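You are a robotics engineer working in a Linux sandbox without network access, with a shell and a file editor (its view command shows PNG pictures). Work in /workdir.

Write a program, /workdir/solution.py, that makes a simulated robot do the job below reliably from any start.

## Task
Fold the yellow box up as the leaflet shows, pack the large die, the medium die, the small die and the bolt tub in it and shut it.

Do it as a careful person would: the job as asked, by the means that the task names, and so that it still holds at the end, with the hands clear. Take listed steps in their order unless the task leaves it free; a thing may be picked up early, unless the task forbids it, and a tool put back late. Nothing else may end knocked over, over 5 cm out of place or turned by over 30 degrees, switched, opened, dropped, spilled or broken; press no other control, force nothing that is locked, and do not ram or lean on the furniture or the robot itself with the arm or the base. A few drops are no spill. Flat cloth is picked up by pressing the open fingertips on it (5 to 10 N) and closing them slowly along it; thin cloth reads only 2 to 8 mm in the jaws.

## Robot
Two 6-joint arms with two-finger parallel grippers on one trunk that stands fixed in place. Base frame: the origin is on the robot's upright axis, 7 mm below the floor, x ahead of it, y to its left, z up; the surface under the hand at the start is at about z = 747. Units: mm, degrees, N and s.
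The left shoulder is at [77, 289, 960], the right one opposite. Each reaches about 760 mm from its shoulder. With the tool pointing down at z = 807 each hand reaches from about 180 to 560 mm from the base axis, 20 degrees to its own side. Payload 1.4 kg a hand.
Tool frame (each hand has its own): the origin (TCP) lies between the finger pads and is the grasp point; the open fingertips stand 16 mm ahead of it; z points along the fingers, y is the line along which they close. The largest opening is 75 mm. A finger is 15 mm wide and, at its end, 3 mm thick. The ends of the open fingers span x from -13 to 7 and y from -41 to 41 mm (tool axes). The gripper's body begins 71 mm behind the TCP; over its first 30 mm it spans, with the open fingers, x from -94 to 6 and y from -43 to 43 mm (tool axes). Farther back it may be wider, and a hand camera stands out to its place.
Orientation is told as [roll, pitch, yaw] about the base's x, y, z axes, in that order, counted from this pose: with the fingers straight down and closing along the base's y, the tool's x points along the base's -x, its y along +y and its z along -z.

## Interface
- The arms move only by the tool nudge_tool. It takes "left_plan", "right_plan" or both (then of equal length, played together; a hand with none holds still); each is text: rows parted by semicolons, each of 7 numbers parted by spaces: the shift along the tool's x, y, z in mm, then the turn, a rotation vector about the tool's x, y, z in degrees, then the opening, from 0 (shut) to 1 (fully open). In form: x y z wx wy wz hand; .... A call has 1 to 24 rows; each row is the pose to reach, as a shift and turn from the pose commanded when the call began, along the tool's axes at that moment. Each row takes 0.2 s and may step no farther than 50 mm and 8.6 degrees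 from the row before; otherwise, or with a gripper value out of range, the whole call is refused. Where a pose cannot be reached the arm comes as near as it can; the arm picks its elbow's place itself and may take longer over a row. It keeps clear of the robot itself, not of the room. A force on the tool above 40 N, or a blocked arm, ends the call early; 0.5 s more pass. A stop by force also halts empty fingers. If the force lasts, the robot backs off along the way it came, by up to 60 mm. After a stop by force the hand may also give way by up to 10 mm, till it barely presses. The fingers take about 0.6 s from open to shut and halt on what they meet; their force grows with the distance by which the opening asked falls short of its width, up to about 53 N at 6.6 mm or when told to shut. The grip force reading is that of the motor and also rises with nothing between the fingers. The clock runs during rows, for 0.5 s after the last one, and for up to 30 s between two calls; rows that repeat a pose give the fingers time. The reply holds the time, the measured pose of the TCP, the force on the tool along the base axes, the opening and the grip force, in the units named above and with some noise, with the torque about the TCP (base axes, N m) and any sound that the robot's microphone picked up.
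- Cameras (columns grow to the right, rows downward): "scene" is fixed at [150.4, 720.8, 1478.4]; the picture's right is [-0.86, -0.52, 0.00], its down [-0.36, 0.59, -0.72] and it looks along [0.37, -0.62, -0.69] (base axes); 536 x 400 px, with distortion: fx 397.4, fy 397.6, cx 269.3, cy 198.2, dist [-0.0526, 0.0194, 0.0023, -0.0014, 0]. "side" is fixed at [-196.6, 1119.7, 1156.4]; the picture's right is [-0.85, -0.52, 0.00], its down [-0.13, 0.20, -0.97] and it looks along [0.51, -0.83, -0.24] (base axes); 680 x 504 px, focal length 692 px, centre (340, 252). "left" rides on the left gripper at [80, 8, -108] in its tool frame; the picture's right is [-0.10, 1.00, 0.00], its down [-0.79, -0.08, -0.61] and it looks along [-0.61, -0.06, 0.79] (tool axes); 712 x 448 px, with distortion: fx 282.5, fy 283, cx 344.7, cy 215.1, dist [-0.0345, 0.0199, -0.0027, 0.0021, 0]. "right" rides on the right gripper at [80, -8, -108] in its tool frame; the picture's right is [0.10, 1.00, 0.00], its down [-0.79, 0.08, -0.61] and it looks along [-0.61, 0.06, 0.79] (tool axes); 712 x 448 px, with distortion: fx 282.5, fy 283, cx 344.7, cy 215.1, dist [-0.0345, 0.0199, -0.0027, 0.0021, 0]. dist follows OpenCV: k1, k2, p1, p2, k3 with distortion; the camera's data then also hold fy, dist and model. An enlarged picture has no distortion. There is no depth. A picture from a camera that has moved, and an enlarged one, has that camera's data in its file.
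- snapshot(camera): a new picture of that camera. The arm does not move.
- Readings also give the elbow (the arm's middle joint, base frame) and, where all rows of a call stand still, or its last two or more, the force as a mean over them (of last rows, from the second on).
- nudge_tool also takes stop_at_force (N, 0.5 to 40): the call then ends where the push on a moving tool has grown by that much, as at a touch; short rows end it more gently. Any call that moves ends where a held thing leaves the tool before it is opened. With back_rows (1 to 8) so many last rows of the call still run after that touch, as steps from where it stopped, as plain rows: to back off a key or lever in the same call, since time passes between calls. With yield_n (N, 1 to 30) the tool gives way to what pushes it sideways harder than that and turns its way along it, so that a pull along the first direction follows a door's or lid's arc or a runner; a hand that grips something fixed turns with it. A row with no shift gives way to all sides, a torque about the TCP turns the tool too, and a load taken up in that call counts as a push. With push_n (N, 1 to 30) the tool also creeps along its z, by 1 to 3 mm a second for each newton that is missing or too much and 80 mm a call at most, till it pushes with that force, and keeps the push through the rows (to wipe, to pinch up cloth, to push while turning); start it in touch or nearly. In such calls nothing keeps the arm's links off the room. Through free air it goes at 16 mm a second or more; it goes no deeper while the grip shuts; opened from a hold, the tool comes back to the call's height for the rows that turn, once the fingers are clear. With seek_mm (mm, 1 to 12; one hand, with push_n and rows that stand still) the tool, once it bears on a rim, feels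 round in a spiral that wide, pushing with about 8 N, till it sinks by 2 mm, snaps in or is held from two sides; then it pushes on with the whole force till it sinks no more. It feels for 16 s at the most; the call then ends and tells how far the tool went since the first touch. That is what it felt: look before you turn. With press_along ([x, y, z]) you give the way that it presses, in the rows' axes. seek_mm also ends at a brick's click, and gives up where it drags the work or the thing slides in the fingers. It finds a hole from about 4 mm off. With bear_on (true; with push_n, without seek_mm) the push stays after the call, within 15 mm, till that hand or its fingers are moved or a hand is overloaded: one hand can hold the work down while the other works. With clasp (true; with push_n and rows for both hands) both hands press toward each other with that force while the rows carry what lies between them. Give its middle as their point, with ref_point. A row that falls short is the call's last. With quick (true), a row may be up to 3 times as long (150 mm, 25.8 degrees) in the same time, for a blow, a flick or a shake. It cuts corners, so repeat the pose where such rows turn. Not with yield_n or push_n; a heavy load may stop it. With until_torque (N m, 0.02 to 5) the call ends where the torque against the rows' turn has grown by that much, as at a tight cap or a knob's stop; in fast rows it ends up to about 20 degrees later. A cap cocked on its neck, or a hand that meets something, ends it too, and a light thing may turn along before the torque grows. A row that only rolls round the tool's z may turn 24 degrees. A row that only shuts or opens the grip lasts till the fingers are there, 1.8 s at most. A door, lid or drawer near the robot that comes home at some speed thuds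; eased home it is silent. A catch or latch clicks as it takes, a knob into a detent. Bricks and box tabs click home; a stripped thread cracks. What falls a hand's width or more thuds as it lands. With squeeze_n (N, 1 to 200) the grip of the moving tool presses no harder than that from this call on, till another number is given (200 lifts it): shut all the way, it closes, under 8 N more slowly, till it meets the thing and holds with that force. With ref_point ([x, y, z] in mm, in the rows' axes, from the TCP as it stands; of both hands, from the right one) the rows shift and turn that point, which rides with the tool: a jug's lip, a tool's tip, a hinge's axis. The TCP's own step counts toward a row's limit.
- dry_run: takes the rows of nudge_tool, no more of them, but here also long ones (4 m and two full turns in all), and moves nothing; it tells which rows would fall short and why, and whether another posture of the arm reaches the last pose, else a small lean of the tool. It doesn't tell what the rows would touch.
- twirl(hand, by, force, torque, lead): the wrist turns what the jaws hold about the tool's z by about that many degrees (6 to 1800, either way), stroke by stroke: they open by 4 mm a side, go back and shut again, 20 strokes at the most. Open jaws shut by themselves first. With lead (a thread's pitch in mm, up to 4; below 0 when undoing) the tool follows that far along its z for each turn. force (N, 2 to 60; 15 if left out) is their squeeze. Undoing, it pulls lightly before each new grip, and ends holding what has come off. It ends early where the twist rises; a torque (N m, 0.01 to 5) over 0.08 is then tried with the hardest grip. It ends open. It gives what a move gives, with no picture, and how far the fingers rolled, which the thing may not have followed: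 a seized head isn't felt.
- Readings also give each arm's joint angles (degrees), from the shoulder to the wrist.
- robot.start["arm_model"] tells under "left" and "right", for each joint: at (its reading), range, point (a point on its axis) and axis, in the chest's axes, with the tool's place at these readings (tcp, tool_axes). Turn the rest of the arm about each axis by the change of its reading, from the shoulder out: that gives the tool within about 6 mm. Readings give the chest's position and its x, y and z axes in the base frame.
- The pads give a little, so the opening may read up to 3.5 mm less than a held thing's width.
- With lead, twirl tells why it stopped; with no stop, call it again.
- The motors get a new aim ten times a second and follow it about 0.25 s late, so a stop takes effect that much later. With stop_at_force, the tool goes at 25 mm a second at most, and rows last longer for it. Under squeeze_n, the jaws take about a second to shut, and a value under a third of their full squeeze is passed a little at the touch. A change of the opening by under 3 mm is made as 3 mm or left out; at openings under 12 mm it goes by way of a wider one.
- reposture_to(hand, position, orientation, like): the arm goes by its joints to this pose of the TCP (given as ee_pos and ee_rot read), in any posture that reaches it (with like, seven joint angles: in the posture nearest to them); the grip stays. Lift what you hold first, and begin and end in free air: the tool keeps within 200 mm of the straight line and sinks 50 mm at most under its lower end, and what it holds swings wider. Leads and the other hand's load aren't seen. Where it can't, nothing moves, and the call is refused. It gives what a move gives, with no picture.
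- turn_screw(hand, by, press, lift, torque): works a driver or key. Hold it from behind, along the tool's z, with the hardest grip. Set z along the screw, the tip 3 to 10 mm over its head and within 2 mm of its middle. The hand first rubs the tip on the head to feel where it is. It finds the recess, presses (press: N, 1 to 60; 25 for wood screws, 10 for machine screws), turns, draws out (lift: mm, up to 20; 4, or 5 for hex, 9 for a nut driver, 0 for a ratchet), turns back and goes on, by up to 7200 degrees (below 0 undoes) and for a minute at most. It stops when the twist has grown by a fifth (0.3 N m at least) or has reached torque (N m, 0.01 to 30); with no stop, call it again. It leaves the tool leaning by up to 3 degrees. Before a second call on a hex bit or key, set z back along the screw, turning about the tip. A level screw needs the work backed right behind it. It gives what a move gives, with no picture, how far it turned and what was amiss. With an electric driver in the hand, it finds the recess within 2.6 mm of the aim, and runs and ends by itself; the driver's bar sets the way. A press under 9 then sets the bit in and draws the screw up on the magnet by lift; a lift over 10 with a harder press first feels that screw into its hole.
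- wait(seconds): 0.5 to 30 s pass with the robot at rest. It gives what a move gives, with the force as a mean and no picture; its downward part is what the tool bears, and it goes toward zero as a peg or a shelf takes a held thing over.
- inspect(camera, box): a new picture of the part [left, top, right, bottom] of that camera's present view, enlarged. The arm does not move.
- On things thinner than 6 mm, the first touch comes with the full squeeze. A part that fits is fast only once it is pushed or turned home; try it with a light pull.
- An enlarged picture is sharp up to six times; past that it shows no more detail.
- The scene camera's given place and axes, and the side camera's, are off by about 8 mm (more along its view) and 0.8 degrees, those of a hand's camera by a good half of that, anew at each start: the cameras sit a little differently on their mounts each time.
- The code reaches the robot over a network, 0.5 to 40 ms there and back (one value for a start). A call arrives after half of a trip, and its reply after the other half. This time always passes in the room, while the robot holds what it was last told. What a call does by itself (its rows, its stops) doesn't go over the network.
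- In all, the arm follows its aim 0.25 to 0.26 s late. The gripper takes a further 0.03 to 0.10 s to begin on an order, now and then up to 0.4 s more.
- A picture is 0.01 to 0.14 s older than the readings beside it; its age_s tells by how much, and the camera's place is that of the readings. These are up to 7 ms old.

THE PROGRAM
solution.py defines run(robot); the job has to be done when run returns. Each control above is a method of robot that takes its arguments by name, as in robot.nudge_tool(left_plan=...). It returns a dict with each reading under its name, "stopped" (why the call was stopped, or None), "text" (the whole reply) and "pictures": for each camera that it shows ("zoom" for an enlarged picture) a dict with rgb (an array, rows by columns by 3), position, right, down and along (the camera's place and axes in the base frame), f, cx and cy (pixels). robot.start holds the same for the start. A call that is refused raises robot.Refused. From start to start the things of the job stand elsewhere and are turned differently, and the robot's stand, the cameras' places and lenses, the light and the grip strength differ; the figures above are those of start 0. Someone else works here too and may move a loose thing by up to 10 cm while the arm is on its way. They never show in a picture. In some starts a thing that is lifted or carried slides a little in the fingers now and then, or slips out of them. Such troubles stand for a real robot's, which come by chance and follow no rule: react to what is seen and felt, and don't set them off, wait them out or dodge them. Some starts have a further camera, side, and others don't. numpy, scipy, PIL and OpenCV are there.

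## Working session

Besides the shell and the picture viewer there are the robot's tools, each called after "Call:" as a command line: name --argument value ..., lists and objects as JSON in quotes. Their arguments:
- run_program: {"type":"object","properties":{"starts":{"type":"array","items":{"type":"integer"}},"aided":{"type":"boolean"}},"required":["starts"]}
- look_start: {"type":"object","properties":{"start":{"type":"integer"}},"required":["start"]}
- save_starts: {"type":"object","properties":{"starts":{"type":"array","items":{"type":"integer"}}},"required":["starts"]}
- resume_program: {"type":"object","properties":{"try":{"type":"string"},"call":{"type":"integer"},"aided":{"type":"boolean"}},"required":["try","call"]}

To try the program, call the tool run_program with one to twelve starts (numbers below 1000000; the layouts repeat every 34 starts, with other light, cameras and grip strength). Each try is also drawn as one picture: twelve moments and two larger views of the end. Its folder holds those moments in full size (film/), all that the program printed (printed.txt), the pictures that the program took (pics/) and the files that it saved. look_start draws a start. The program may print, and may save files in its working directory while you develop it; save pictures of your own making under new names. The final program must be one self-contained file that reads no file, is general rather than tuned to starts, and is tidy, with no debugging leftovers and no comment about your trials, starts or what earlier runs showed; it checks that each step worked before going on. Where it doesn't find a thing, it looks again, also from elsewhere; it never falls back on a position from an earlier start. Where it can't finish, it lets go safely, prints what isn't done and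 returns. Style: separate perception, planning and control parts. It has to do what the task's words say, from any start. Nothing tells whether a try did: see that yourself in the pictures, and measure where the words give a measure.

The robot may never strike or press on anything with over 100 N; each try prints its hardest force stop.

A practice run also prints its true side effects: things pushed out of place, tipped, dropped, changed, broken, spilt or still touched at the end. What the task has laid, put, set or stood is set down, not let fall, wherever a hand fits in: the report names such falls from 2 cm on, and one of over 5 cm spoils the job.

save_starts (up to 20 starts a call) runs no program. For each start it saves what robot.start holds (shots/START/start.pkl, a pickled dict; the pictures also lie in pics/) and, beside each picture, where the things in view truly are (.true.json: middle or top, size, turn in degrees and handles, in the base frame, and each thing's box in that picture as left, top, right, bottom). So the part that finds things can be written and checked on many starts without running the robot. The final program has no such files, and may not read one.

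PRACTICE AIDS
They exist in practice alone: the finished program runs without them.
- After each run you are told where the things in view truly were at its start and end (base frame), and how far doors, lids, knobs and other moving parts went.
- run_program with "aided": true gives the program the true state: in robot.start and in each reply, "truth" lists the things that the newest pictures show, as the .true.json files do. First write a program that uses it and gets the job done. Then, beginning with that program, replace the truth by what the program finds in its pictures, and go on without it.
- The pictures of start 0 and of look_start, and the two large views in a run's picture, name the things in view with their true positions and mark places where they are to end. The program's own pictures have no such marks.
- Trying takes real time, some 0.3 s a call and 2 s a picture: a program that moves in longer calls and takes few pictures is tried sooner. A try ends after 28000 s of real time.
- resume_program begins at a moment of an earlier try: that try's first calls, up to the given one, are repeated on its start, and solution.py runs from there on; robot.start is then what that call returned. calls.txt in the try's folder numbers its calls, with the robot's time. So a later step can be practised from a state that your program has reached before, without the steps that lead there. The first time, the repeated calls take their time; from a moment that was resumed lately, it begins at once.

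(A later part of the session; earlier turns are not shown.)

```bash
cd /workdir && cat src/percept.py src/track.py src/table.py src/calib.py src/plan.py
```

```text
def yellowness(rgb):
    a = rgb.astype(np.float32)
    return np.maximum(np.minimum(a[..., 0], 1.25 * a[..., 1]) - 1.35 * a[..., 2], -15)


def search_blank(view, z, yaws=np.arange(-180, 180, 4.0), cell=4.0):
    """Coarse pose of the flat blank on the level z, and the share of it that shows yellow."""
    xs, ys = np.arange(-100, 1100, cell), np.arange(-550, 850, cell)
    grid = np.stack([*np.meshgrid(xs, ys), np.full((len(ys), len(xs)), z)], -1)
    pixels = view.project(grid)
    seen = sample((yellowness(view.smooth) > 45).astype(np.float32), pixels)
    seen = np.where(view.sees(grid), seen, 0.5 * view.inside(pixels)).astype(np.float32)
    radius = int(330 / cell)
    best = (-1e9, None)
    for yaw in yaws:
        shape = np.zeros((2 * radius + 1,) * 2, np.uint8)
        for panel in PANELS.values():
            corners = np.array(panel[3]) @ rot("z", yaw)[:2, :2].T / cell + radius
            cv2.fillPoly(shape, [np.round(corners * 16).astype(np.int32)], 1, shift=4)
        halo = cv2.dilate(shape, np.ones((9, 9), np.uint8))
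        kernel = (2.0 * shape - halo).astype(np.float32) / shape.sum()
        score = cv2.filter2D(seen, -1, kernel, borderType=cv2.BORDER_CONSTANT)
        row, col = np.unravel_index(score.argmax(), score.shape)
        if score[row, col] > best[0]:
            best = (score[row, col], level_pose(xs[col], ys[row], z, yaw))
    return best[1], best[0]


def solve_robust(residual, x, scale, prior, rounds=4):
    """Gauss-Newton with Cauchy weights; prior is the weight that draws each unknown to zero."""
    x = np.array(x, float)
    for _ in range(rounds):
        r = residual(x)
        J = np.array([(residual(x + 0.02 * e) - r) / 0.02 for e in np.eye(len(x))]).T
        w = 1 / (1 + (r / scale) ** 2)
        H = (J.T * w) @ J + np.diag(prior ** 2)
        x -= np.linalg.solve(H, (J.T * w) @ r + prior ** 2 * x)
    return x, H


def find_fingertips(view):
    """Pixels of the two open fingertips in a hand camera's enlarged picture, or None."""
    value = cv2.GaussianBlur(view.rgb.max(2).astype(np.float32), (0, 0), 0.8)
    low, high = np.percentile(value, [4, 80])
    if high < 1.8 * low + 15:
        return None
    _, labels = cv2.connectedComponents((value < 0.55 * low + 0.45 * high).astype(np.uint8))
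    tips = []
    for column in (0.1, 0.92):
        label = labels[-3, int(column * view.width)]
        if label == 0:
            return None
        rows, cols = np.nonzero(labels == label)
        top = rows <= rows.min() + 3
        tips.append((cols[top].mean(), rows.min() - 0.5))
    return np.array(tips)
CARRIES = np.array([[crease in lineage(name) for crease in NAMES] for name in NAMES])
EDGE_CONTRAST = 20.0


def card_met(frames, eye, targets):
    """For rays from the eye through targets, how far (mm) past the target each panel is met; infinite where it isn't."""
    R, p = frames[:, :3, :3], frames[:, None, :3, 3]
    start, way = (eye - p) @ R, (targets - eye) @ R
    share = (CARD / 2 - start[..., 2]) / np.where(np.abs(way[..., 2]) < 1e-6, 1e-6, way[..., 2])
    met = panel_at(start[..., :2] + share[..., None] * way[..., :2]) == np.arange(len(frames))[:, None]
    return np.where(met & (share > 0), (share - 1) * np.linalg.norm(targets - eye, axis=1), np.inf).T


class Edges:
    """The rims of the named panels that a view ought to show, and how far off (mm) it shows an edge for each."""

    def __init__(self, view, box, names, reach):
        frames, eye = np.array(list(box.panels.values())), view.pose[:3, 3]
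        folds = np.abs([box.folds[name] for name in NAMES])
        chosen = np.isin(RIM_PANEL, [NAMES.index(name) for name in names])
        chosen &= (RIM_BEYOND < 0) | (folds[np.maximum(RIM_PANEL, RIM_BEYOND)] > 25)
        panel, cut = RIM_PANEL[chosen], RIM_BEYOND[chosen] < 0
        R = frames[panel, :3, :3]
        points, outward, face = turned(R, RIM_POINT[chosen]) + frames[panel, :3, 3], turned(R, RIM_NORMAL[chosen]), R[..., 2]
        sight = unit(eye - points)
        facing = (sight * face).sum(1)
        points = points + face * np.sign(facing)[:, None] * CARD / 2
        across = unit(np.cross(sight, np.cross(outward, face))) * np.sign(facing)[:, None]
        own = np.eye(len(NAMES), dtype=bool)[panel]
        covered = ((card_met(frames, eye, points) < 0) & ~own).any(1)
        backed = (np.isfinite(card_met(frames, eye, points + 2.5 * across)) & ~own).any(1)
        shown = view.sees(points) & view.sees(points + 3 * across) & ~covered & (np.abs(facing) > 0.08) & (cut | ~backed)
        self.panel, self.points, self.across, self.backed = panel[shown], points[shown], across[shown], backed[shown]
        self.measure(view, reach)

    def measure(self, view, reach):
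        pixels = view.project(self.points)
        per_mm = view.project(self.points + self.across) - pixels
        self.grain = np.maximum(1 / (np.linalg.norm(per_mm, axis=1) + 1e-6), 0.6)
        steps = np.linspace(-reach, reach, 2 * int(np.clip(2.5 * reach, 4, 30)) + 1)
        inner, outer = (sample(view.smooth, pixels[:, None] + per_mm[:, None] * (steps + s * self.grain[:, None])[..., None])
                        for s in (-1.3, 1.3))
        drop = yellowness(inner) - yellowness(outer)
        shading = 0.8 * np.abs(inner[..., 1] - outer[..., 1]) * (np.minimum(yellowness(inner), yellowness(outer)) > 35)
        contrast = np.where(self.backed[:, None], np.maximum(drop, shading), drop)
        k, rows = (contrast * (1 - 0.3 * (steps / reach) ** 2))[:, 1:-1].argmax(1) + 1, np.arange(len(pixels))
        a, b, c = (contrast[rows, k + i] for i in (-1, 0, 1))
        self.offset = steps[k] + (steps[1] - steps[0]) * np.clip(0.5 * (a - c) / np.minimum(a - 2 * b + c, -1e-6), -1, 1)
        self.found = b > EDGE_CONTRAST
        self.strength = np.clip(b / EDGE_CONTRAST - 0.5, 0, 1)

    def score(self):
        """Rims that are shown count for this shape of the box, missing ones against it."""
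        return (self.strength - np.where(self.backed, 0.3, 0.5)).sum()


def edge_rows(edges, box, view):
    """How the edges move with the box's shift and turn and its folds, and with the camera's turn and shift."""
    frames = box.panels
    axes = np.array([frames[name][:3, :3] @ [*PANELS[name][2], 0] for name in NAMES])
    pivots = np.array([apply(frames[name], [*PANELS[name][1], CARD / 2]) for name in NAMES])
    axes[0] = [0, 0, 1]
    turns = (np.cross(axes, edges.points[:, None] - pivots) * edges.across[:, None]).sum(-1) * CARRIES[edges.panel]
    camera = np.c_[np.radians(np.cross(edges.points - view.pose[:3, 3], edges.across)), edges.across]
    return np.c_[edges.across[:, :2], np.radians(turns)], -camera


def fit_box(box, views, reaches, place_spread, fold_spread, names=NAMES):
    """Fits the box, and the views' poses within their spread, to the edges. Gives it and the doubt about each fold."""
    spread = np.concatenate([np.array([1, 1, 0.3]) * place_spread, [fold_spread.get(name, 0.01) for name in NAMES[1:]]]
                            + [view.spread for view in views])
    total, count = np.zeros(len(spread)), len(NAMES) + 2
    for reach in reaches:
        rows, offsets, grains = [], [], []
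        for k, view in enumerate(views):
            edges = Edges(view, box, names, reach)
            row = np.zeros((len(edges.points), len(spread)))
            row[:, :count], row[:, count + 6 * k:count + 6 * k + 6] = edge_rows(edges, box, view)
            used = edges.found & ((reach < 5) | ~edges.backed)
            rows.append(row[used]), offsets.append(edges.offset[used]), grains.append(edges.grain[used])
        J, offset, grain = np.vstack(rows), np.concatenate(offsets), np.concatenate(grains)
        step = np.zeros(len(spread))
        for scale in (0.6, 0.3, 0.2, 0.2):
            weight = 1 / (1 + ((offset - J @ step) / (scale * reach + 0.2 * grain)) ** 2) / (2.5 * grain + 0.2 * reach) ** 2
            H = (J.T * weight) @ J + np.diag(spread ** -2.0)
            step = np.linalg.solve(H, (J.T * weight) @ offset - total / spread ** 2)
        total += step
        box = Box(level_pose(*(box.pose[:3, 3] + [*step[:2], 0]), yaw_of(box.pose) + step[2]),
                  {name: box.folds[name] + change for name, change in zip(NAMES[1:], step[3:])})
        for view, change in zip(views, step[count:].reshape(-1, 6)):
            view.pose = pose(nudged(change)[:3, :3] @ view.pose[:3, :3], view.pose[:3, 3] + change[3:])
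    return box, dict(zip(NAMES, np.sqrt(np.diag(np.linalg.inv(H)))[2:]))


def agreement(box, views, names=NAMES):
    """The share of the box's outline that the views show where it ought to be, and the number of such points."""
    edges = [Edges(view, box, names, 3.0) for view in views]
    good = np.concatenate([(e.found & (np.abs(e.offset) < 0.7 + 0.6 * e.grain))[~e.backed] for e in edges])
    return good.sum() / max(len(good), 1), good.sum()


def search_place(box, views, span=130.0, turn=45.0):
    """The place near its last one at which most of the box falls on yellow."""
    body = apply(inv(box.pose), box.points())[::17]
    shifts = np.array(list(product(np.linspace(-span, span, 27), np.linspace(-span, span, 27), [0]))) + box.pose[:3, 3]
    masks = [cv2.GaussianBlur((yellowness(view.smooth) > 45).astype(np.float32), (0, 0), 2) for view in views]
    best = (-np.inf, box)
    for yaw in yaw_of(box.pose) + np.linspace(-turn, turn, 19):
        points = body @ rot("z", yaw).T + shifts[:, None]
        score = sum(np.where(view.sees(points), sample(mask, view.project(points)), 0.75).sum(1) for view, mask in zip(views, masks))
        if score.max() > best[0]:
            best = (score.max(), box.moved(level_pose(*shifts[score.argmax()], yaw)))
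    return best[1]


def search_fold(box, views, name, low, high, apart=()):
    """The box with one crease at the angle that the views bear out best."""
    names = [panel for panel in carried_by(name) if panel not in apart]
    boxes = [box.folded({name: angle}) for angle in np.arange(low, high + 1, 2.5)]
    return max(boxes, key=lambda b: sum(Edges(view, b, names, 1.6).score() for view in views)
               - 0.05 * abs(b.folds[name] - box.folds[name]))


def track_box(box, views, loose):
    """Follows the box from its expected state; loose gives the range of each crease that may be far from that."""
    steady = [name for name in NAMES if name not in carried_by(*loose)]
    cameras, expected = [view.pose for view in views], box
    box = fit_box(box, views, (14, 9, 6, 4, 2.5), 15, {}, steady)[0]
    if agreement(box, views, steady)[0] < 0.45:
        for view, camera in zip(views, cameras):
            view.pose = camera
        box = fit_box(search_place(expected, views), views, (14, 9, 6, 4, 2.5), 15, {}, steady)[0]
    for name, (low, high) in loose.items():
        later = [crease for crease in loose if name in lineage(crease)[1:]]
        box = search_fold(box, views, name, low, high, carried_by(*later))
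    return fit_box(box, views, (4.5, 3, 2, 1.5), 3, {name: 15 if name in loose else 4 for name in NAMES})
LEAFLET_HEIGHT, CLUTTER_HEIGHT = 300.0, 45.0


def tint(colours):
    """Two hue measures and the brightness of colours, each in units of what a table top varies by."""
    logs = np.log(colours + 6)
    return np.stack([logs[..., 0] - logs[..., 1], logs[..., 1] - logs[..., 2], logs.mean(-1)], -1) / [0.035, 0.045, 0.25]


def table_tint(view, box):
    """The commonest tint round the box, or None if the view shows too little of that."""
    cells = np.dstack([Room.CELLS, np.full(Room.CELLS.shape[:2], box.pose[2, 3])])[::2, ::2].reshape(-1, 3)
    away = cKDTree(box.points()[::3, :2]).query(cells[:, :2], distance_upper_bound=130)[0]
    colours = sample(view.smooth, view.project(cells[(away > 15) & (away < 120) & view.sees(cells)]))
    tints = tint(colours[(yellowness(colours) < 45) & (colours[:, 0] > 1.12 * colours[:, 2]) & (colours[:, 2] < 165)])
    if len(tints) < 30:
        return None
    alike = np.linalg.norm(tints[:, None] - tints, axis=-1) < 2
    return tints[alike[alike.sum(1).argmax()]].mean(0)


def disc(radius):
    size = 2 * int(radius / Room.CELL) + 1
    return cv2.getStructuringElement(cv2.MORPH_ELLIPSE, (size, size))


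def morphed(mask, operation, radius):
    return cv2.morphologyEx(mask.astype(np.uint8), operation, disc(radius)) > 0


def hull_of(mask):
    hull = np.zeros(mask.shape, np.uint8)
    if mask.any():
        cv2.fillConvexPoly(hull, cv2.convexHull(np.argwhere(mask)[:, ::-1].astype(np.int32)), 1)
    return hull > 0


def map_room(views, box):
    """Maps the table round the flat blank. What shows pale is a leaflet, and past the table's sides clutter may stand."""
    level = box.pose[2, 3]
    cells = np.dstack([Room.CELLS, np.full(Room.CELLS.shape[:2], level)])
    blank = cKDTree(box.points()[:, :2]).query(Room.CELLS, distance_upper_bound=30)[0]
    bare, pale, other = (np.zeros(blank.shape, int) for _ in range(3))
    for view in views:
        usual = table_tint(view, box)
        if usual is None:
            continue
        colours, seen = sample(view.smooth, view.project(cells)), view.sees(cells)
        unlike = cv2.blur(tint(colours) - usual, (2, 2))
        like = morphed(seen & (np.linalg.norm(unlike, axis=-1) < 2.8), cv2.MORPH_OPEN, 7)
        bare += like
        pale += morphed(seen & (unlike[..., 2] > 1.8) & (colours.min(-1) > 0.68 * colours.max(-1)), cv2.MORPH_OPEN, 7)
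        other += seen & ~like
    labels = cv2.connectedComponents(((bare > 0) | (blank < 12)).astype(np.uint8), connectivity=4)[1]
    bare = (bare > 0) & (labels == labels[np.unravel_index(blank.argmin(), blank.shape)]) & (3 * bare >= other)
    table = hull_of(morphed(bare, cv2.MORPH_OPEN, 13) | (np.linalg.norm(Room.CELLS - box.pose[:2, 3], axis=-1) < 60))
    sheets = morphed(morphed(pale > 0, cv2.MORPH_CLOSE, 50) & ~bare & (blank > 8), cv2.MORPH_OPEN, 32)
    fixtures = np.minimum(3 * Room.CELL * distance_transform_edt(sheets), LEAFLET_HEIGHT)
    clutter = ~morphed(table, cv2.MORPH_DILATE, 30) & (blank > 25) & (apply(inv(box.pose), cells)[..., 1] > 250)
    return Room(level, table, np.maximum(fixtures, clutter * CLUTTER_HEIGHT))
ROUGH_LEVEL = 742.0
FINGERTIP_WINDOW = [230, 140, 460, 285]
FINGERTIP_MARKS = np.array([[5.3, -38.7, 15.5], [5.3, 38.7, 15.5]])


def calibrate_mount(arm, view):
    """Finds where the hand camera sits, from where it sees the open fingertips."""
    tips = find_fingertips(view)
    if tips is None:
        return False
    marks = FINGERTIP_MARKS + np.outer([-1, 1], [0, (arm.opening - 75) / 2, 0])

    def residual(x):
        view.pose = pose(p=x) @ arm.mount
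        return (view.project(marks) - tips).ravel()
    shift, _ = solve_robust(residual, np.zeros(3), 50.0, np.full(3, 0.1))
    if np.abs(residual(shift)).max() > 5 or np.linalg.norm(shift) > 14:
        return False
    arm.mount = pose(p=shift) @ arm.mount
    return True


def locate_camera(view, box, spread):
    """Corrects a view's pose so that it shows the flat blank where the box is taken to be; tells whether that worked."""
    eye, seen_at = view.pose[:3, 3], search_place(box, [view], 65, 13).pose[:3, 3]
    view.pose = pose(from_rotvec(np.cross(unit(seen_at - eye), unit(box.pose[:3, 3] - eye))) @ view.pose[:3, :3], eye)
    view.spread = np.repeat(spread, 3)
    fit_box(box, [view], (25, 18, 12, 8, 5, 3, 2, 2), 0.01, {})
    share, count = agreement(box, [view])
    return share > 0.75 and count > 130


def calibrate_arms(sightings, box):
    """Fits the arms' joint offsets and the box's pose to sightings (arm, motor angles, camera in the box frame)."""
    arms = list(dict.fromkeys(s[0] for s in sightings))
    spread = np.r_[[50, 50, 50, 10], np.tile([0.8, 1, 1, 2.5, 2.5, 2.5, 3, 3, 3, 0.4, 0.4, 0.4, 1.5, 1.5, 1.5], len(arms))]

    def unpack(x):
        B = level_pose(*(box[:3, 3] + x[:3]), yaw_of(box) + x[3])
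        return B, {arm: (v[:6], pose(p=v[6:9]), nudged(v[9:])) for arm, v in zip(arms, x[4:].reshape(len(arms), -1))}

    def residual(x):
        B, models = unpack(x)
        out = []
        for arm, q, camera in sightings:
            offset, base, flange = models[arm]
            D = inv(B @ camera @ inv(arm.mount)) @ base @ arm.chain.fk(q + offset) @ flange
            out.append(np.r_[D[:3, 3] / 1.5, np.degrees(rotvec(D[:3, :3])) / 0.35])
        return np.concatenate(out)
    x, _ = solve_robust(residual, np.zeros(len(spread)), 100.0, 1 / spread, 2)
    x, _ = solve_robust(residual, x, 2.0, 1 / spread, 3)
    B, models = unpack(x)
    for arm in arms:
        arm.offset, arm.base, arm.flange = models[arm]
    return B, residual(x).reshape(-1, 6)
def all_attitudes():
    """Tool orientations, upright or tilted up to 40 degrees any way, and their tilts."""
    tilts = [(0, 0)] + list(product((10, 20, 30, 40), range(0, 360, 30)))
    R = [rot([-sind(way), cosd(way), 0], tilt) @ rot("z", heading) @ TOOL_DOWN
         for tilt, way in tilts for heading in range(0, 360, 15)]
    return np.array(R), np.repeat([tilt for tilt, _ in tilts], 24)


ATTITUDES, TILTS = all_attitudes()
JOINT_STEPS = np.array([4.0, 4.5, 4.5, 6.5, 6.5, 7.5])


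def shortfall(value, least, scale):
    """A cost that is nil down to the least value wanted and grows steeply below it."""
    return (np.maximum(least - value, 0) / scale) ** 4


def strain(arm, q):
    """Cost of postures near a joint's limit or with the arm stretched out."""
    return shortfall(arm.slack(q), 13, 5) + (np.maximum(60 - q[..., 2], 0) / 15) ** 2


def crowding(room, arm, q, opening):
    """Cost of postures near the trunk or the things on the table."""
    balls = arm_balls(arm, q, opening)
    trunk = np.minimum(trunk_clearance(balls), trunk_clearance(arm_balls(arm, q, opening, as_read=True)))
    return shortfall(trunk, 24, 10) + shortfall(room.clearance(balls), 16, 7)


def raised(arm, T, level):
    """Motor angles with the fingertips raised to a level, and drawn in if the reach asks for it."""
    T = above(T, max(0, level - tip_of(T)[2]))
    inward = unit((arm.chain.points[0] - T[:3, 3]) * [1, 1, 0])
    q = arm.angles(np.array([pose(p=inward * pull) @ T for pull in range(0, 160, 10)]))
    return np.clip(q[(arm.slack(q) > 4).argmax()], arm.chain.low + 2, arm.chain.high - 2)


def route(room, box, arm, other, goal, opening, carried=0.0):
    """Motor angles, row by row, that take a hand through free air to a pose, and by how much (mm) they lack room."""
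    end = arm.solve(goal)[0]
    best = (np.inf, None)
    for height, drawn_in in ((0, 0), (75, 0), (110, 0), (160, 0), (110, 90), (160, 170), (240, 0), (240, 120)):
        stops = [arm.q_aim, raised(arm, arm.aim, room.level + height), raised(arm, goal, room.level + height), end]
        if drawn_in:
            middle = arm.pose_at((stops[1] + stops[2]) / 2)
            stops.insert(2, raised(arm, pose(p=(0, arm.side * drawn_in, 0)) @ middle, room.level + height))
        rows = np.vstack([np.linspace(a, b, int(np.ceil(np.max(np.abs(b - a) / JOINT_STEPS) - 0.02)) + 1)[1:]
                          for a, b in zip(stops, stops[1:])] + [end])
        q = np.vstack([arm.q_aim, rows])
        centres, radii = balls = arm_balls(arm, q, opening)
        gaps = np.array([box.clearance(balls) - carried, room.clearance(balls) - carried, trunk_clearance(balls),
                         (centres[..., 2] - radii).min(1) - room.level,
                         arm_clearance(arm, q, opening, other, other.q_aim, other.opening)])
        wanted = np.minimum([18, 22, 25, 25, 55], gaps[:, [0, -1]].min(1) - 3)
        lack = (wanted - gaps.min(1)).max()
        if lack < best[0]:
            best = (lack, rows)
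        if lack <= 0:
            break
    return best[1], best[0]


def in_hand_view(arm, poses, points):
    """For tool poses, how large each point looks to the hand camera: nil where the fingers or the frame hide it."""
    cameras = poses @ arm.mount
    local = (points - cameras[..., None, :3, 3]) @ cameras[..., :3, :3]
    depth = np.maximum(local[..., 2], 1)
    across, down = np.abs(local[..., 0]) / depth, local[..., 1] / depth
    return ((across < 1.15) & (down > -0.7) & (down < np.clip(across - 0.5, 0, 0.6))) * 200 / np.linalg.norm(local, axis=-1)


def lookouts(room, box, arm, other, points, heights=(80, 130), count=150):
    """Free postures from which the hand camera has the best view of some points, the best first."""
    tips = np.array(list(product(range(240, 600, 40), arm.side * np.arange(-280, 480, 40), room.level + np.array(heights))))
    tips = tips[np.argsort(np.linalg.norm(tips - points.mean(0), axis=1))[:90 * len(heights)]]
    poses = poses_of(ATTITUDES[TILTS <= 30][::5, None], tips).reshape(-1, 4, 4)
    q = arm.angles(poses)
    easy = strain(arm, q) < 0.3
    q = q[easy][np.argsort(-in_hand_view(arm, poses[easy], points).sum(1))[:4 * count]]
    free = (trunk_clearance(arm_balls(arm, q, JAWS)) > 40) & (room.clearance(arm_balls(arm, q, JAWS)) > 35)
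    free &= box.clearance(arm_balls(arm, q, JAWS)) > 22
    return q[free & (arm_clearance(arm, q, JAWS, other, other.q_aim, other.opening) > 70)][:count]


def spread_out(postures, count, start):
    """A few postures that differ most from each other, in an order that is quick to go through."""
    picked = [postures[0]]
    while len(picked) < count:
        gaps = np.linalg.norm((postures[:, None] - picked) * [2, 1.5, 1, 1, 1.5, 0.6], axis=-1)
        picked.append(postures[gaps.min(1).argmax()])
    tour = [start]
    while picked:
        tour.append(picked.pop(int(np.argmin([np.abs((q - tour[-1]) / JOINT_STEPS).max() for q in picked]))))
    return tour[1:]


def resting_pose(room, box, arm, eyes):
    """A pose to the arm's own side in which it hides little of the work from the fixed cameras."""
    tips = np.array(list(product((230, 280, 330, 380), arm.side * np.arange(400, 660, 50), [room.level + 190])))
    attitudes = np.array([rot("z", arm.side * heading) @ TOOL_DOWN for heading in (0, 40, 80)])
    poses = poses_of(attitudes[:, None], tips).reshape(-1, 4, 4)
    q = arm.angles(poses)
    centres, radii = arm_balls(arm, q, JAWS)
    cost = strain(arm, q) + crowding(room, arm, q, JAWS) + np.abs(poses[:, 1, 3]) / 1500
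    work = apply(box.pose, list(product((-130, 0, 130), (-300, -150, -70, 70, 150, 280), [20])))
    for eye, weight in zip(eyes, (2, 0.7)):
        aside = np.linalg.norm(np.cross(centres[..., None, :] - eye, unit(work - eye)), axis=-1)
        cost = cost + weight * (aside < radii[:, None]).any(1).mean(1)
    return poses[cost.argmin()]
```

```bash
cd /workdir && cat src/ways.py src/ctl.py
```

```text
LENGTHS = {"near_side": 48.2, "far_side": 48.2, "near_wing": 40.1, "far_wing": 40.1, "flap": 40.0, "top": 53.1}
FOOTHOLDS = {**{name: length + 5 for name, length in LENGTHS.items()}, "top": 28.0}
WALL, LID = 48.1, 133.1
EAR_GOAL = 168.0


def ray(degrees):
    return np.array([cosd(degrees), sind(degrees)])


class Way:
    """A way for an arm to do a move: tool poses in the box frame that it has to reach, and places that it presses on."""

    def __init__(self, arm, keys=(), opening=JAWS, cost=0.0, presses=((0, 0, 0),), **details):
        self.arm, self.keys, self.opening, self.cost, self.presses = arm, np.array(keys), opening, cost, np.array(presses)
        self.__dict__.update(details)


class Hinge:
    """The plane across a crease, with places as (outward, up) from the crease, and a hand whose jaws close in it."""

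    def __init__(self, name, along, flip, slant, box=Box(np.eye(4))):
        parent, point, axis, _ = PANELS[name]
        axis = np.array([*axis, 0.0])
        axes = np.array([np.cross([0, 0, 1], axis), -axis, [0, 0, 1]]).T
        self.frame = box.panels[parent] @ pose(axes, [*point, CARD / 2] + np.abs(axis) * along)
        self.name, self.along, self.flip, self.slant = name, along, flip, slant

    def on(self, box):
        return Hinge(self.name, self.along, self.flip, self.slant, box)

    def hand(self, place, lean, outward=0.0):
        """The tool pose that leans inward so much and has the point so far outward of its fingertips' middle at a place."""
        closing = np.array([cosd(lean), 0, sind(lean)])
        y, z = self.flip * closing, rot(closing, self.slant) @ [closing[2], 0, -closing[0]]
        tips = np.array([place[0], 0, place[1] + 6 * abs(sind(self.slant))]) - outward * closing
        return self.frame @ poses_of(np.array([np.cross(y, z), y, z]).T, tips)

    def step(self, place, lean, width, finger=0, force=(0, 0), bearing=None, jaws=None, speed=None):
        """A waypoint with the inner (-1) or outer (1) fingertip at a place; that one, or the bearing one, exerts a force."""
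        at = TIP + [0, self.flip * (finger if bearing is None else bearing) * width / 2, 0]
        return Step(self.hand(place, lean, finger * width / 2), width if jaws is None else jaws,
                    self.frame[:3, :3] @ [force[0], 0, force[1]], speed, at)

    def point(self, outward):
        return apply(self.frame, (outward, 0, 0))

    def place_of(self, arm, finger=0):
        """Where a fingertip is, and the hand's lean."""
        T = inv(self.frame) @ arm.pose
        place = apply(T, TIP + [0, self.flip * finger * arm.opening / 2, 0])
        return place[[0, 2]], np.degrees(np.arctan2(self.flip * T[2, 1], self.flip * T[0, 1]))


def hinges(name, alongs, slants):
    """The hinges at these places along a crease, the first being the best, each with its cost."""
    return [(Hinge(name, along, flip, slant), abs(along - alongs[0]) / 100 + (slant / 15) ** 2)
            for along, flip, slant in product(alongs, (1, -1), slants)]


class Move:
    """The ways to do one move, and where the other hand may pin the box meanwhile, with the shapes that the box takes."""

    def __init__(self, ways, pins=(), shapes=({},)):
        self.ways, self.pins, self.shapes = ways, pins, shapes


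def bending(arms, name):
    length, ways = LENGTHS[name], []
    keys = [((-15, 50), 0, -37), ((-15, 0), -7, -37), ((-20, 0), 35, -30), ((-FOOTHOLDS[name], 0), 35, -30)]
    for hinge, cost in hinges(name, (200, 184, 216) if "wing" in name else (16, -16) if name == "top" else (0, -40, 40),
                              (0, -10, 10, -20, 20)):
        poses = [hinge.hand(*key) for key in keys]
        between_ears = poses[0][0, 0] * hinge.along > 0
        if name != "top" or between_ears:
            ways += [Way(arm, poses, JAWS, cost, [hinge.point(-20), hinge.point(length + 4)], hinge=hinge) for arm in arms]
    return Move(ways)


def springs_back_to(angle):
    return 0.61 * angle - 8


def ear_grip(name, side, angle, heading, flip):
    """The tool pose in the box frame with the jaws round an ear from above; they may be turned farther than the ear."""
    wall = PANELS[name][0]
    across, along = np.sign(PANELS[wall][1][0]), np.sign(PANELS[name][1][1])
    x, z = np.array([0, flip * along, 0]), np.array([-across, 0, 0])
    ear, jaws = (panel_poses({wall: side, name: turn})[name] for turn in (angle, max(angle, heading)))
    return poses_of(jaws[:3, :3] @ np.array([x, np.cross(z, x), z]).T, apply(ear, (across * 114.5, along * 109, CARD / 2)),
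                    TIP - [3, 0, 0])


def ear_turning(arms, name, start, goal):
    ways = []
    for flip, lead in product((1, -1), (0, 24, 48)):
        first = ear_grip(name, 88, start, start + lead, flip)
        keys = [above(first, 45), first] + [ear_grip(name, 88, angle, 0, flip) for angle in np.arange(goal, start + lead, -24)]
        ways += [Way(arm, keys, 20, (lead / 40) ** 2, flip=flip, lead=lead, goal=goal) for arm in arms]
    return Move(ways, [(x, y, 0) for x in (-55, 0, 55) for y in (-152, 0, 160, 225)])


def ear_plans(arms, name, start):
    """An ear is turned in one go, or in two with a new grip between them."""
    return [[ear_turning(arms, name, start, EAR_GOAL)]] + [
        [ear_turning(arms, name, start, goal), ear_turning(arms, name, springs_back_to(goal), EAR_GOAL)]
        for goal in (96, 120, 144) if springs_back_to(goal) > start + 12]


def front_rolling(arm):
    keys = [((110, 70), -40), ((110, 15), -40), ((-35, 62), -35, -21), ((-3, 10), -15), ((-3, 10), 10), ((-3, 70), 0)]
    ways = [Way(arm, [hinge.hand(*key) for key in keys], 42, cost, hinge=hinge)
            for hinge, cost in hinges("front", (0, -25, 25), (0, -10, 10, -20, 20))]
    pins = [(x, y, cost) for x in (-45, 0, 45) for y, cost in ((15, 0), (42, 0), (100, 5))] + [(0, 58, 0)]
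    return Move(ways, pins, [{"front": 90, "top": angle} for angle in (60, 90, 120)])


def flap_grip(hinge, box, back, height=22):
    """The tool pose that holds the flap by its faces with the back wall raised so far; the flap gives a little."""
    flap = box.folds["flap"] - back / 3
    return hinge.on(box.folded({"back": back})).hand(height * ray(flap), flap - 90)


def lid_lifting(arms):
    box = Box(np.eye(4), {"flap": 58})
    ways = [Way(arm, [flap_grip(hinge, box, *key) for key in ((0, 60), (0, 22), (30, 22), (62, 22), (25, 70))], 30, cost, hinge=hinge)
            for hinge, cost in hinges("flap", (0, -40, 40), (0, -12, 12, -24, 24)) for arm in arms]
    return Move(ways, [(x, y, 0) for x in (-45, 0, 45) for y in (-35, -10)], [{"back": 62, "lid": 20}])


def under_lid(back, lid, along):
    """The place on the lid's outer face so far from its crease, seen from the back wall's crease."""
    return WALL * ray(back) + along * ray(back + lid) - CARD / 2 * ray(back + lid + 90)


def lid_pushing(arm):
    keys = [((200, 130), -40), (under_lid(25, 0, 130), -40), (under_lid(55, 15, 110), -40), (under_lid(90, 25, 105), -40)]
    ways = [Way(arm, [hinge.hand(*key) for key in keys], 0, cost, hinge=hinge)
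            for hinge, cost in hinges("back", (0, -35, 35), (0, -12, 12, -24, 24))]
    return Move(ways, [(x, y, 0) for x in (-45, 0, 45) for y in (-30, -10)], [{"back": 90, "lid": lid} for lid in (0, 25)])


def lid_lowering(arm):
    keys = [((170, 150), -40), (under_lid(70, 15, 105), -40), (under_lid(90, 66, 95), -35), (under_lid(90, 92, 100), -35)]
    return Move([Way(arm, [hinge.hand(*key) for key in keys], 0, cost, hinge=hinge)
                 for hinge, cost in hinges("back", (0, -25, 25), (0, -12, 12, -24, 24))])


def flap_tucking(arm):
    return Move([Way(arm, [hinge.hand(place, -40) for place in ((58, 100), (-22, 72), (-14, 56))], 0, cost, hinge=hinge)
                 for hinge, cost in hinges("front", (0, -25, 25), (0, -12, 12, -24, 24))])


HAND_CORNERS = np.array([[80, 0, -120, 17], [-80, -40, -65, 18], [-80, 40, -65, 18], [-10, -50, -50, 12], [-10, 50, -50, 12],
                         [0, -38, 12, 4], [0, 38, 12, 4], [-43, 0, -175, 28]], float)


def carrying(arms, box):
    """Ways to take the box elsewhere: by a standing wall or, while it has none, by drawing it along under the fingertips."""
    ways = []
    walls = ["front"] if box.folds["front"] > 80 else []
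    for name in walls + [side for side in ("near_side", "far_side") if box.folds[side] > 60]:
        wall = box.folds[name]
        for (hinge, cost), arm in product(hinges(name, (0, -35, 35), (0, -15, 15, -30, 30)), arms):
            keys = [hinge.hand(height * ray(wall) - [3.4 * (name == "front"), 0], wall - 90) for height in (24, 70)]
            ways.append(Way(arm, keys, 35, cost / 2, grips=True))
    return Move(ways or [Way(arm, [poses_of(R, (0, 40, height)) for height in (CARD, 50)], 60, (tilt / 20) ** 2, grips=False)
                         for R, tilt in zip(ATTITUDES, TILTS) if abs(R[2, 1]) < 0.01 and tilt <= 30 for arm in arms])


def placed(poses, points):
    """These points as each of the poses carries them."""
    return np.asarray(points) @ np.swapaxes(poses[..., :3, :3], -1, -2) + poses[..., None, :3, 3]


class Estimates:
    """Quick estimates of what the ways to do a move cost with the box at each of many poses."""

    def __init__(self, room, box_poses):
        self.room, self.box_poses, self.known = room, box_poses, {}

    def of_pose(self, arm, key):
        label = (arm.hand, key.round(2).tobytes())
        if label not in self.known:
            poses = self.box_poses @ key
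            corners = placed(poses, HAND_CORNERS[:, :3]), HAND_CORNERS[:, 3]
            self.known[label] = (strain(arm, arm.angles(poses)) + shortfall(trunk_clearance(corners), 24, 10)
                                 + shortfall(self.room.clearance(corners), 16, 7))
        return self.known[label]

    def of_way(self, way):
        overhang = np.minimum(shortfall(self.room.support(placed(self.box_poses, way.presses)), 18, 8), [60, 4][:len(way.presses)])
        return way.cost + np.max([self.of_pose(way.arm, key) for key in way.keys], 0) + overhang.sum(1)

    def of_move(self, move):
        return np.array([self.of_way(way) for way in move.ways])

    def of_task(self, plans):
        return np.min([sum(self.of_move(move).min(0) + 0.5 for move in plan) for plan in plans], 0)


def best_pin(room, box, move, way, arm):
    """The tool pose in the box frame in which an arm best pins the box while the other works that way, and its cost."""
    pins = np.array(move.pins, float)
    tips = np.c_[pins[:, :2], np.full(len(pins), CARD)] + np.abs(ATTITUDES[::2, None, 2, :1]) * [0, 0, 6]
    poses = poses_of(ATTITUDES[::2, None], tips).reshape(-1, 4, 4)
    q = arm.angles(box.pose @ poses)
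    cost = ((TILTS[::2, None] / 30) ** 2 + pins[:, 2]).ravel() + shortfall(room.support(apply(box.pose, tip_of(poses))), 25, 8)
    cost += np.maximum(strain(arm, q), strain(arm, arm.angles(above(box.pose @ poses, 70))) / 4)
    work = way.arm.angles(box.pose @ way.keys)
    kept = np.argsort(cost)[:1200]
    kept = kept[cost[kept] < cost.min() + 12]
    (centres, radii), (work_centres, work_radii) = arm_balls(arm, q[kept], 0), arm_balls(way.arm, work, way.opening)
    gaps = clearance((centres[:, ::3], radii[::3]), (work_centres[:, ::3], work_radii[::3]))
    for shape in move.shapes:
        cost[kept] += shortfall(box.folded(shape).clearance((centres[:, :64:3], radii[:64:3])), 14, 5)
    kept = kept[np.argsort(cost[kept] + shortfall(gaps, 85, 25))[:40]]
    cost = cost[kept] + shortfall(arm_clearance(arm, q[kept], 0, way.arm, work, way.opening), 62, 20)
    return poses[kept[cost.argmin()]], cost.min()


def best_way(room, box, move, arms):
    """The way in which a move is best done with the box where it lies, the other hand's pin if any, and the cost."""
    rough = Estimates(room, box.pose[None]).of_move(move)[:, 0]
    best = (None, None, np.inf)
    for k in np.argsort(rough)[:5]:
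        way, pin = move.ways[k], None
        cost = rough[k] + crowding(room, way.arm, way.arm.angles(box.pose @ way.keys), way.opening).max()
        if move.pins and cost < min(best[2] - 1, 100):
            pin, pin_cost = best_pin(room, box, move, way, arms[way.arm is arms[0]])
            cost += pin_cost
        if cost < best[2] and (pin is not None or not move.pins):
            best = (way, pin, cost)
    return best


def best_start(room, box, plans, arms):
    """Of the plans for a task, the way and the pin for the first move of the cheapest, and that plan's cost."""
    estimates, best = Estimates(room, box.pose[None]), (None, None, np.inf)
    for rough, k in sorted((estimates.of_task([plan])[0], k) for k, plan in enumerate(plans)):
        if rough < min(best[2] - 1, 100):
            found = [best_way(room, box, move, arms) for move in plans[k]]
            best = min(best, (*found[0][:2], sum(cost + 0.5 for _, _, cost in found)), key=lambda option: option[2])
    return best


def berths(room, box, turning):
    """Poses to which the box can be slid past the things on the table, and where the table bears it."""
    yaws = np.arange(-40, 61, 10) if turning else [yaw_of(box.pose)]
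    start = np.array([*box.pose[:3, 3], yaw_of(box.pose)])
    ends = np.array(list(product(range(310, 540, 15 if turning else 10), range(-60, 330, 20), [start[2]], yaws)))
    body = apply(inv(box.pose), box.points())[::7]
    bearing = np.array([(0, 0, 0), (0, -60, 0), (30, 170, 0), (70, body[:, 1].min(), 0), (60, body[:, 1].max(), 0)])
    gap_now, support_now = room.distance(apply(box.pose, body)).min(), room.support(apply(box.pose, bearing))
    for share in (1, 0.75, 0.5, 0.25):
        poses = np.array([level_pose(*place) for place in start + share * (ends - start)]).reshape(-1, 4, 4)
        free = room.distance(placed(poses, body)).min(1) >= min(16, gap_now - 3 + 12 * share)
        ends = ends[free & (room.support(placed(poses, bearing)) >= np.minimum([58, 30, 20, 0, 0], support_now - 6)).all(1)]
    return np.array([level_pose(*place) for place in [start, *ends]])


def best_berth(room, box, arms, open_tasks, later_tasks, limit):
    """Where to take the box so that an open task, and as many others as can be, are in reach: pose and way, or None."""
    carry = carrying(arms, box)
    poses = berths(room, box, carry.ways[0].grips)
    estimates = Estimates(room, poses)
    carries = estimates.of_move(carry)
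    carries = carries + carries[:, :1]
    now = np.array([estimates.of_task(plans) for plans in open_tasks])
    total = carries.min(0) / 2 + 2 * np.minimum(now, limit + 3).sum(0) + np.linalg.norm(poses[:, :3, 3] - box.pose[:3, 3], axis=1) / 200
    total += sum(np.minimum(estimates.of_task(plans), limit + 3) for plans in later_tasks) / 2
    total[(now.min(0) > 0.7 * limit) | (carries.min(0) > 2 * limit)] = np.inf
    for _ in range(40):
        k = total.argmin()
        if np.isinf(total[k]):
            return None
        if any(best_start(room, box.moved(poses[k]), open_tasks[j], arms)[2] < 0.8 * limit for j in np.argsort(now[:, k])[:2]):
            return poses[k], carry.ways[carries[:, k].argmin()]
        total[np.linalg.norm(poses[:, :3, 3] - poses[k, :3, 3], axis=1) + 1.5 * np.abs(yaw_of(poses) - yaw_of(poses[k])) < 32] = np.inf
    return None
FRICTION_LAG = np.array([0.42, 1.45, 0.9, 1.35, 0.95, 1.05])
STIFFNESS = np.array([75.0, 75.0, 75.0, 13.0, 13.0, 10.0])
WRIST_DELAY = np.array([0, 0, 0, 0.45, 0.45, 0.45])


class Hindered(Exception):
    """A move could not be made or was stopped; it may be tried again."""


class GiveUp(Exception):
    """The job cannot be finished."""


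class Step:
    """A waypoint: tool pose, jaw width (None keeps it), and the force (N) that a point of the tool exerts."""

    def __init__(self, T, width=None, force=(0, 0, 0), speed=None, at=TIP):
        torque = np.cross(T[:3, :3] @ (at - TIP) / 1000, force)
        self.T, self.width, self.load, self.speed = T, width, np.r_[force, torque].astype(float), speed


class Arm:
    """One arm: its calibration, where it is, and where it has been told to be."""

    def __init__(self, start, hand):
        self.hand, self.side = hand, 1 if hand == "left" else -1
        self.chain = Chain(start, hand)
        self.chain.low[2] = 21.0
        self.offset = np.zeros(6)
        self.base, self.flange = np.eye(4), np.eye(4)
        self.mount = self.stated_mount = inv(read_pose(start, hand)) @ View(start["pictures"][hand]).pose
        self.lag, self.bias, self.lead = FRICTION_LAG.copy(), np.zeros(6), np.zeros(6)
        self.grip, self.load = 1.0, np.zeros(6)
        self.read(start)
        self.q_aim, self.q_cmd, self.anchored = self.q.copy(), None, False

    def read(self, reply):
        self.q = self.chain.ik(read_pose(reply, self.hand))
        self.opening = reply[self.hand + "_opening"]
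        self.force, self.torque = np.array(reply[self.hand + "_wrist_force"]), np.array(reply[self.hand + "_torque"])

    def pose_at(self, q):
        return self.base @ self.chain.fk(q + self.offset) @ self.flange

    @property
    def pose(self):
        return self.pose_at(self.q)

    @property
    def aim(self):
        return self.pose_at(self.q_aim)

    def angles(self, T):
        """Motor angles for true tool poses."""
        return self.chain.ik(inv(self.base) @ T @ inv(self.flange)) - self.offset

    def slack(self, q):
        """Degrees left to the nearest joint limit."""
        return np.minimum(q - self.chain.low, self.chain.high - q).min(-1)

    def solve(self, T, q=None, margin=2.5):
        """Motor angles within the limits for a true tool pose, and by how much they miss it."""
        q = np.clip(self.angles(T), self.chain.low + margin, self.chain.high - margin)
        distance, angle = gap(self.pose_at(q), T)
        return q, distance + 3 * angle

    def give(self, q, load):
        """How far (degrees) the soft joints give way under a load at the fingertips."""
        T, J = self.chain.fk_jacobian(q)
        torque = load[3:] + np.cross(T[:3, :3] @ TIP / 1000, load[:3])
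        return np.degrees((J[:3].T @ load[:3] / 1000 + J[3:].T @ torque) / STIFFNESS)

    def command(self, q, load, ahead):
        """The motor command that, friction and load allowed for, takes the arm on to q."""
        self.lead = np.clip(self.lead + (q - self.q_aim) / 0.15, -1, 1)
        self.q_aim, self.load = q, load
        q = q + ahead + self.bias + self.lag * self.lead + self.give(q, load)
        return np.clip(q, self.chain.low + 0.3, self.chain.high - 0.3)


class Rig:
    """Both arms, moved together along paths of true tool poses."""

    def __init__(self, robot):
        self.robot = robot
        self.left, self.right = self.arms = Arm(robot.start, "left"), Arm(robot.start, "right")
        self.reply, self.heard = robot.start, ""

    def take(self, reply):
        for arm in self.arms:
            arm.read(reply)
        self.reply = reply
        self.heard += str(reply.get("heard") or "")
        return reply

    def anchor(self, arm, q=None):
        """Commands an absolute pose, so that the command is known exactly."""
        q = arm.q if q is None else q
        T = arm.chain.fk(q)
        angles = Rotation.from_matrix(T[:3, :3] @ TOOL_DOWN).as_euler("xyz", degrees=True)
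        self.take(self.robot.reposture_to(hand=arm.hand, position=[float(v) for v in T[:3, 3]],
                                          orientation=[float(v) for v in angles]))
        arm.q_cmd, arm.q_aim, arm.lead, arm.anchored = q.copy(), arm.q.copy(), np.zeros(6), True

    def send(self, rows, **options):
        """Plays rows of (motor command, opening) for each arm. The jaws' slip alarm is passed over."""
        rows = {arm: list(steps) for arm, steps in rows.items()}
        while any(rows.values()):
            origins = {arm: arm.chain.fk(arm.q_cmd) for arm in rows}
            plans, played = {arm: [] for arm in rows}, []
            previous = {arm: arm.q_cmd for arm in rows}
            for k in range(len(next(iter(rows.values())))):
                gaps = [gap(arm.chain.fk(previous[arm]), arm.chain.fk(steps[k][0])) for arm, steps in rows.items()]
                parts = int(max(max(d / 45, a / 8) for d, a in gaps)) + 1
                if len(played) + parts > 24:
                    break
                played += [k] * parts
                for arm, steps in rows.items():
                    for i in range(1, parts + 1):
                        D = inv(origins[arm]) @ arm.chain.fk(previous[arm] + (steps[k][0] - previous[arm]) * i / parts)
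                        numbers = [*D[:3, 3], *np.degrees(rotvec(D[:3, :3])), steps[k][1]]
                        plans[arm].append(" ".join("%.3f" % v for v in numbers))
                    previous[arm] = steps[k][0]
            reply = self.take(self.robot.nudge_tool(**{arm.hand + "_plan": ";".join(p) for arm, p in plans.items()}, **options))
            short = [k + ": " + str(v) for k, v in reply.items() if "out of reach" in k]
            stopped = reply["stopped"] or ""
            row = re.search(r"row (\d+)", stopped)
            last = played[min(int(row.group(1)), len(played)) - 1] if row else played[-1]
            for arm, steps in rows.items():
                arm.q_cmd, arm.grip = steps[last]
                if stopped or short:
                    arm.q_cmd, arm.anchored = arm.q.copy(), False
            if short or (stopped and "left the tool" not in stopped):
                for arm in rows:
                    arm.q_aim, arm.load = arm.q.copy(), np.zeros(6)
                raise Hindered(stopped + str(short))
            rows = {arm: steps[last + (not stopped):] for arm, steps in rows.items()}
        return True

    def go(self, paths, speed=100.0, **options):
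        """Moves each arm through its waypoints; the arms reach waypoints of the same number together."""
        paths = {arm: [s if isinstance(s, Step) else Step(s) for s in (path if isinstance(path, list) else [path])]
                 for arm, path in paths.items()}
        targets = {arm: [] for arm in paths}
        last = {arm: (arm.aim, arm.q_aim, arm.grip, arm.load) for arm in paths}
        for k in range(max(map(len, paths.values()))):
            goals = {arm: path[min(k, len(path) - 1)] for arm, path in paths.items()}
            gaps = [(*gap(last[arm][0], goal.T), np.linalg.norm((goal.load - last[arm][3])[:3])) for arm, goal in goals.items()]
            pace = min(goal.speed or speed for goal in goals.values())
            swing = max(np.abs(arm.solve(goal.T)[0] - last[arm][1])[:4].max() for arm, goal in goals.items())
            count = int(np.ceil(max(max(d / min(0.2 * pace, 32), max(a, swing) / min(0.06 * pace, 6.5), f / 4, 0.1) for d, a, f in gaps)))
            for arm, goal in goals.items():
                T, q, grip, load = last[arm]
                new_grip = grip if goal.width is None else float(np.clip(goal.width / JAWS, 0, 1))
                for s in np.arange(1, count + 1) / count:
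                    q, miss = arm.solve(blend(T, goal.T, s), q)
                    if miss > 6:
                        raise Hindered(f"{arm.hand} hand misses {goal.T[:3, 3].round()} by {miss:.0f} at {q.round()}")
                    targets[arm].append((q, grip + s * (new_grip - grip), load + s * (goal.load - load)))
                last[arm] = (goal.T, q, new_grip, goal.load)
        return self.play(targets, **options)

    def play(self, targets, **options):
        """Plays rows of (motor angles, opening, load), with the sluggish wrist joints led a little."""
        rows = {}
        for arm, steps in targets.items():
            steps = steps + steps[-1:]
            angles = np.array([arm.q_aim] + [step[0] for step in steps + steps[-1:]])
            ahead = (angles[2:] - angles[:-2]) / 2 * WRIST_DELAY
            rows[arm] = [(arm.command(q, load, lead), grip) for (q, grip, load), lead in zip(steps, ahead)]
        return self.send(rows, **options)

    def settle(self, *arms, tolerance=1.2, rounds=4):
        """Corrects what friction has left between the arms' aims and their readings."""
        for _ in range(rounds):
            rows = {}
            for arm in arms:
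                distance, angle = gap(arm.pose @ pose(p=TIP), arm.aim @ pose(p=TIP))
                if distance > tolerance or angle > 0.8 * tolerance:
                    error = arm.q_aim - arm.q
                    lead = np.where(np.abs(error) > [0.08, 0.1, 0.12, 0.2, 0.2, 0.4], np.sign(error), 0)
                    pull = (arm.q_cmd - arm.q) * lead
                    step = 0.75 * error * np.abs(lead) + lead * np.maximum(0.72 * arm.lag - pull, 0)
                    arm.lead = np.where(lead == 0, arm.lead, lead)
                    rows[arm] = [(np.clip(arm.q_cmd + step, arm.chain.low + 0.3, arm.chain.high - 0.3), arm.grip)] * 2
            if not rows:
                return
            self.send(rows)

    def set_grip(self, grips, **options):
        self.send({arm: [(arm.q_cmd, grip)] for arm, grip in grips.items()}, **options)
```

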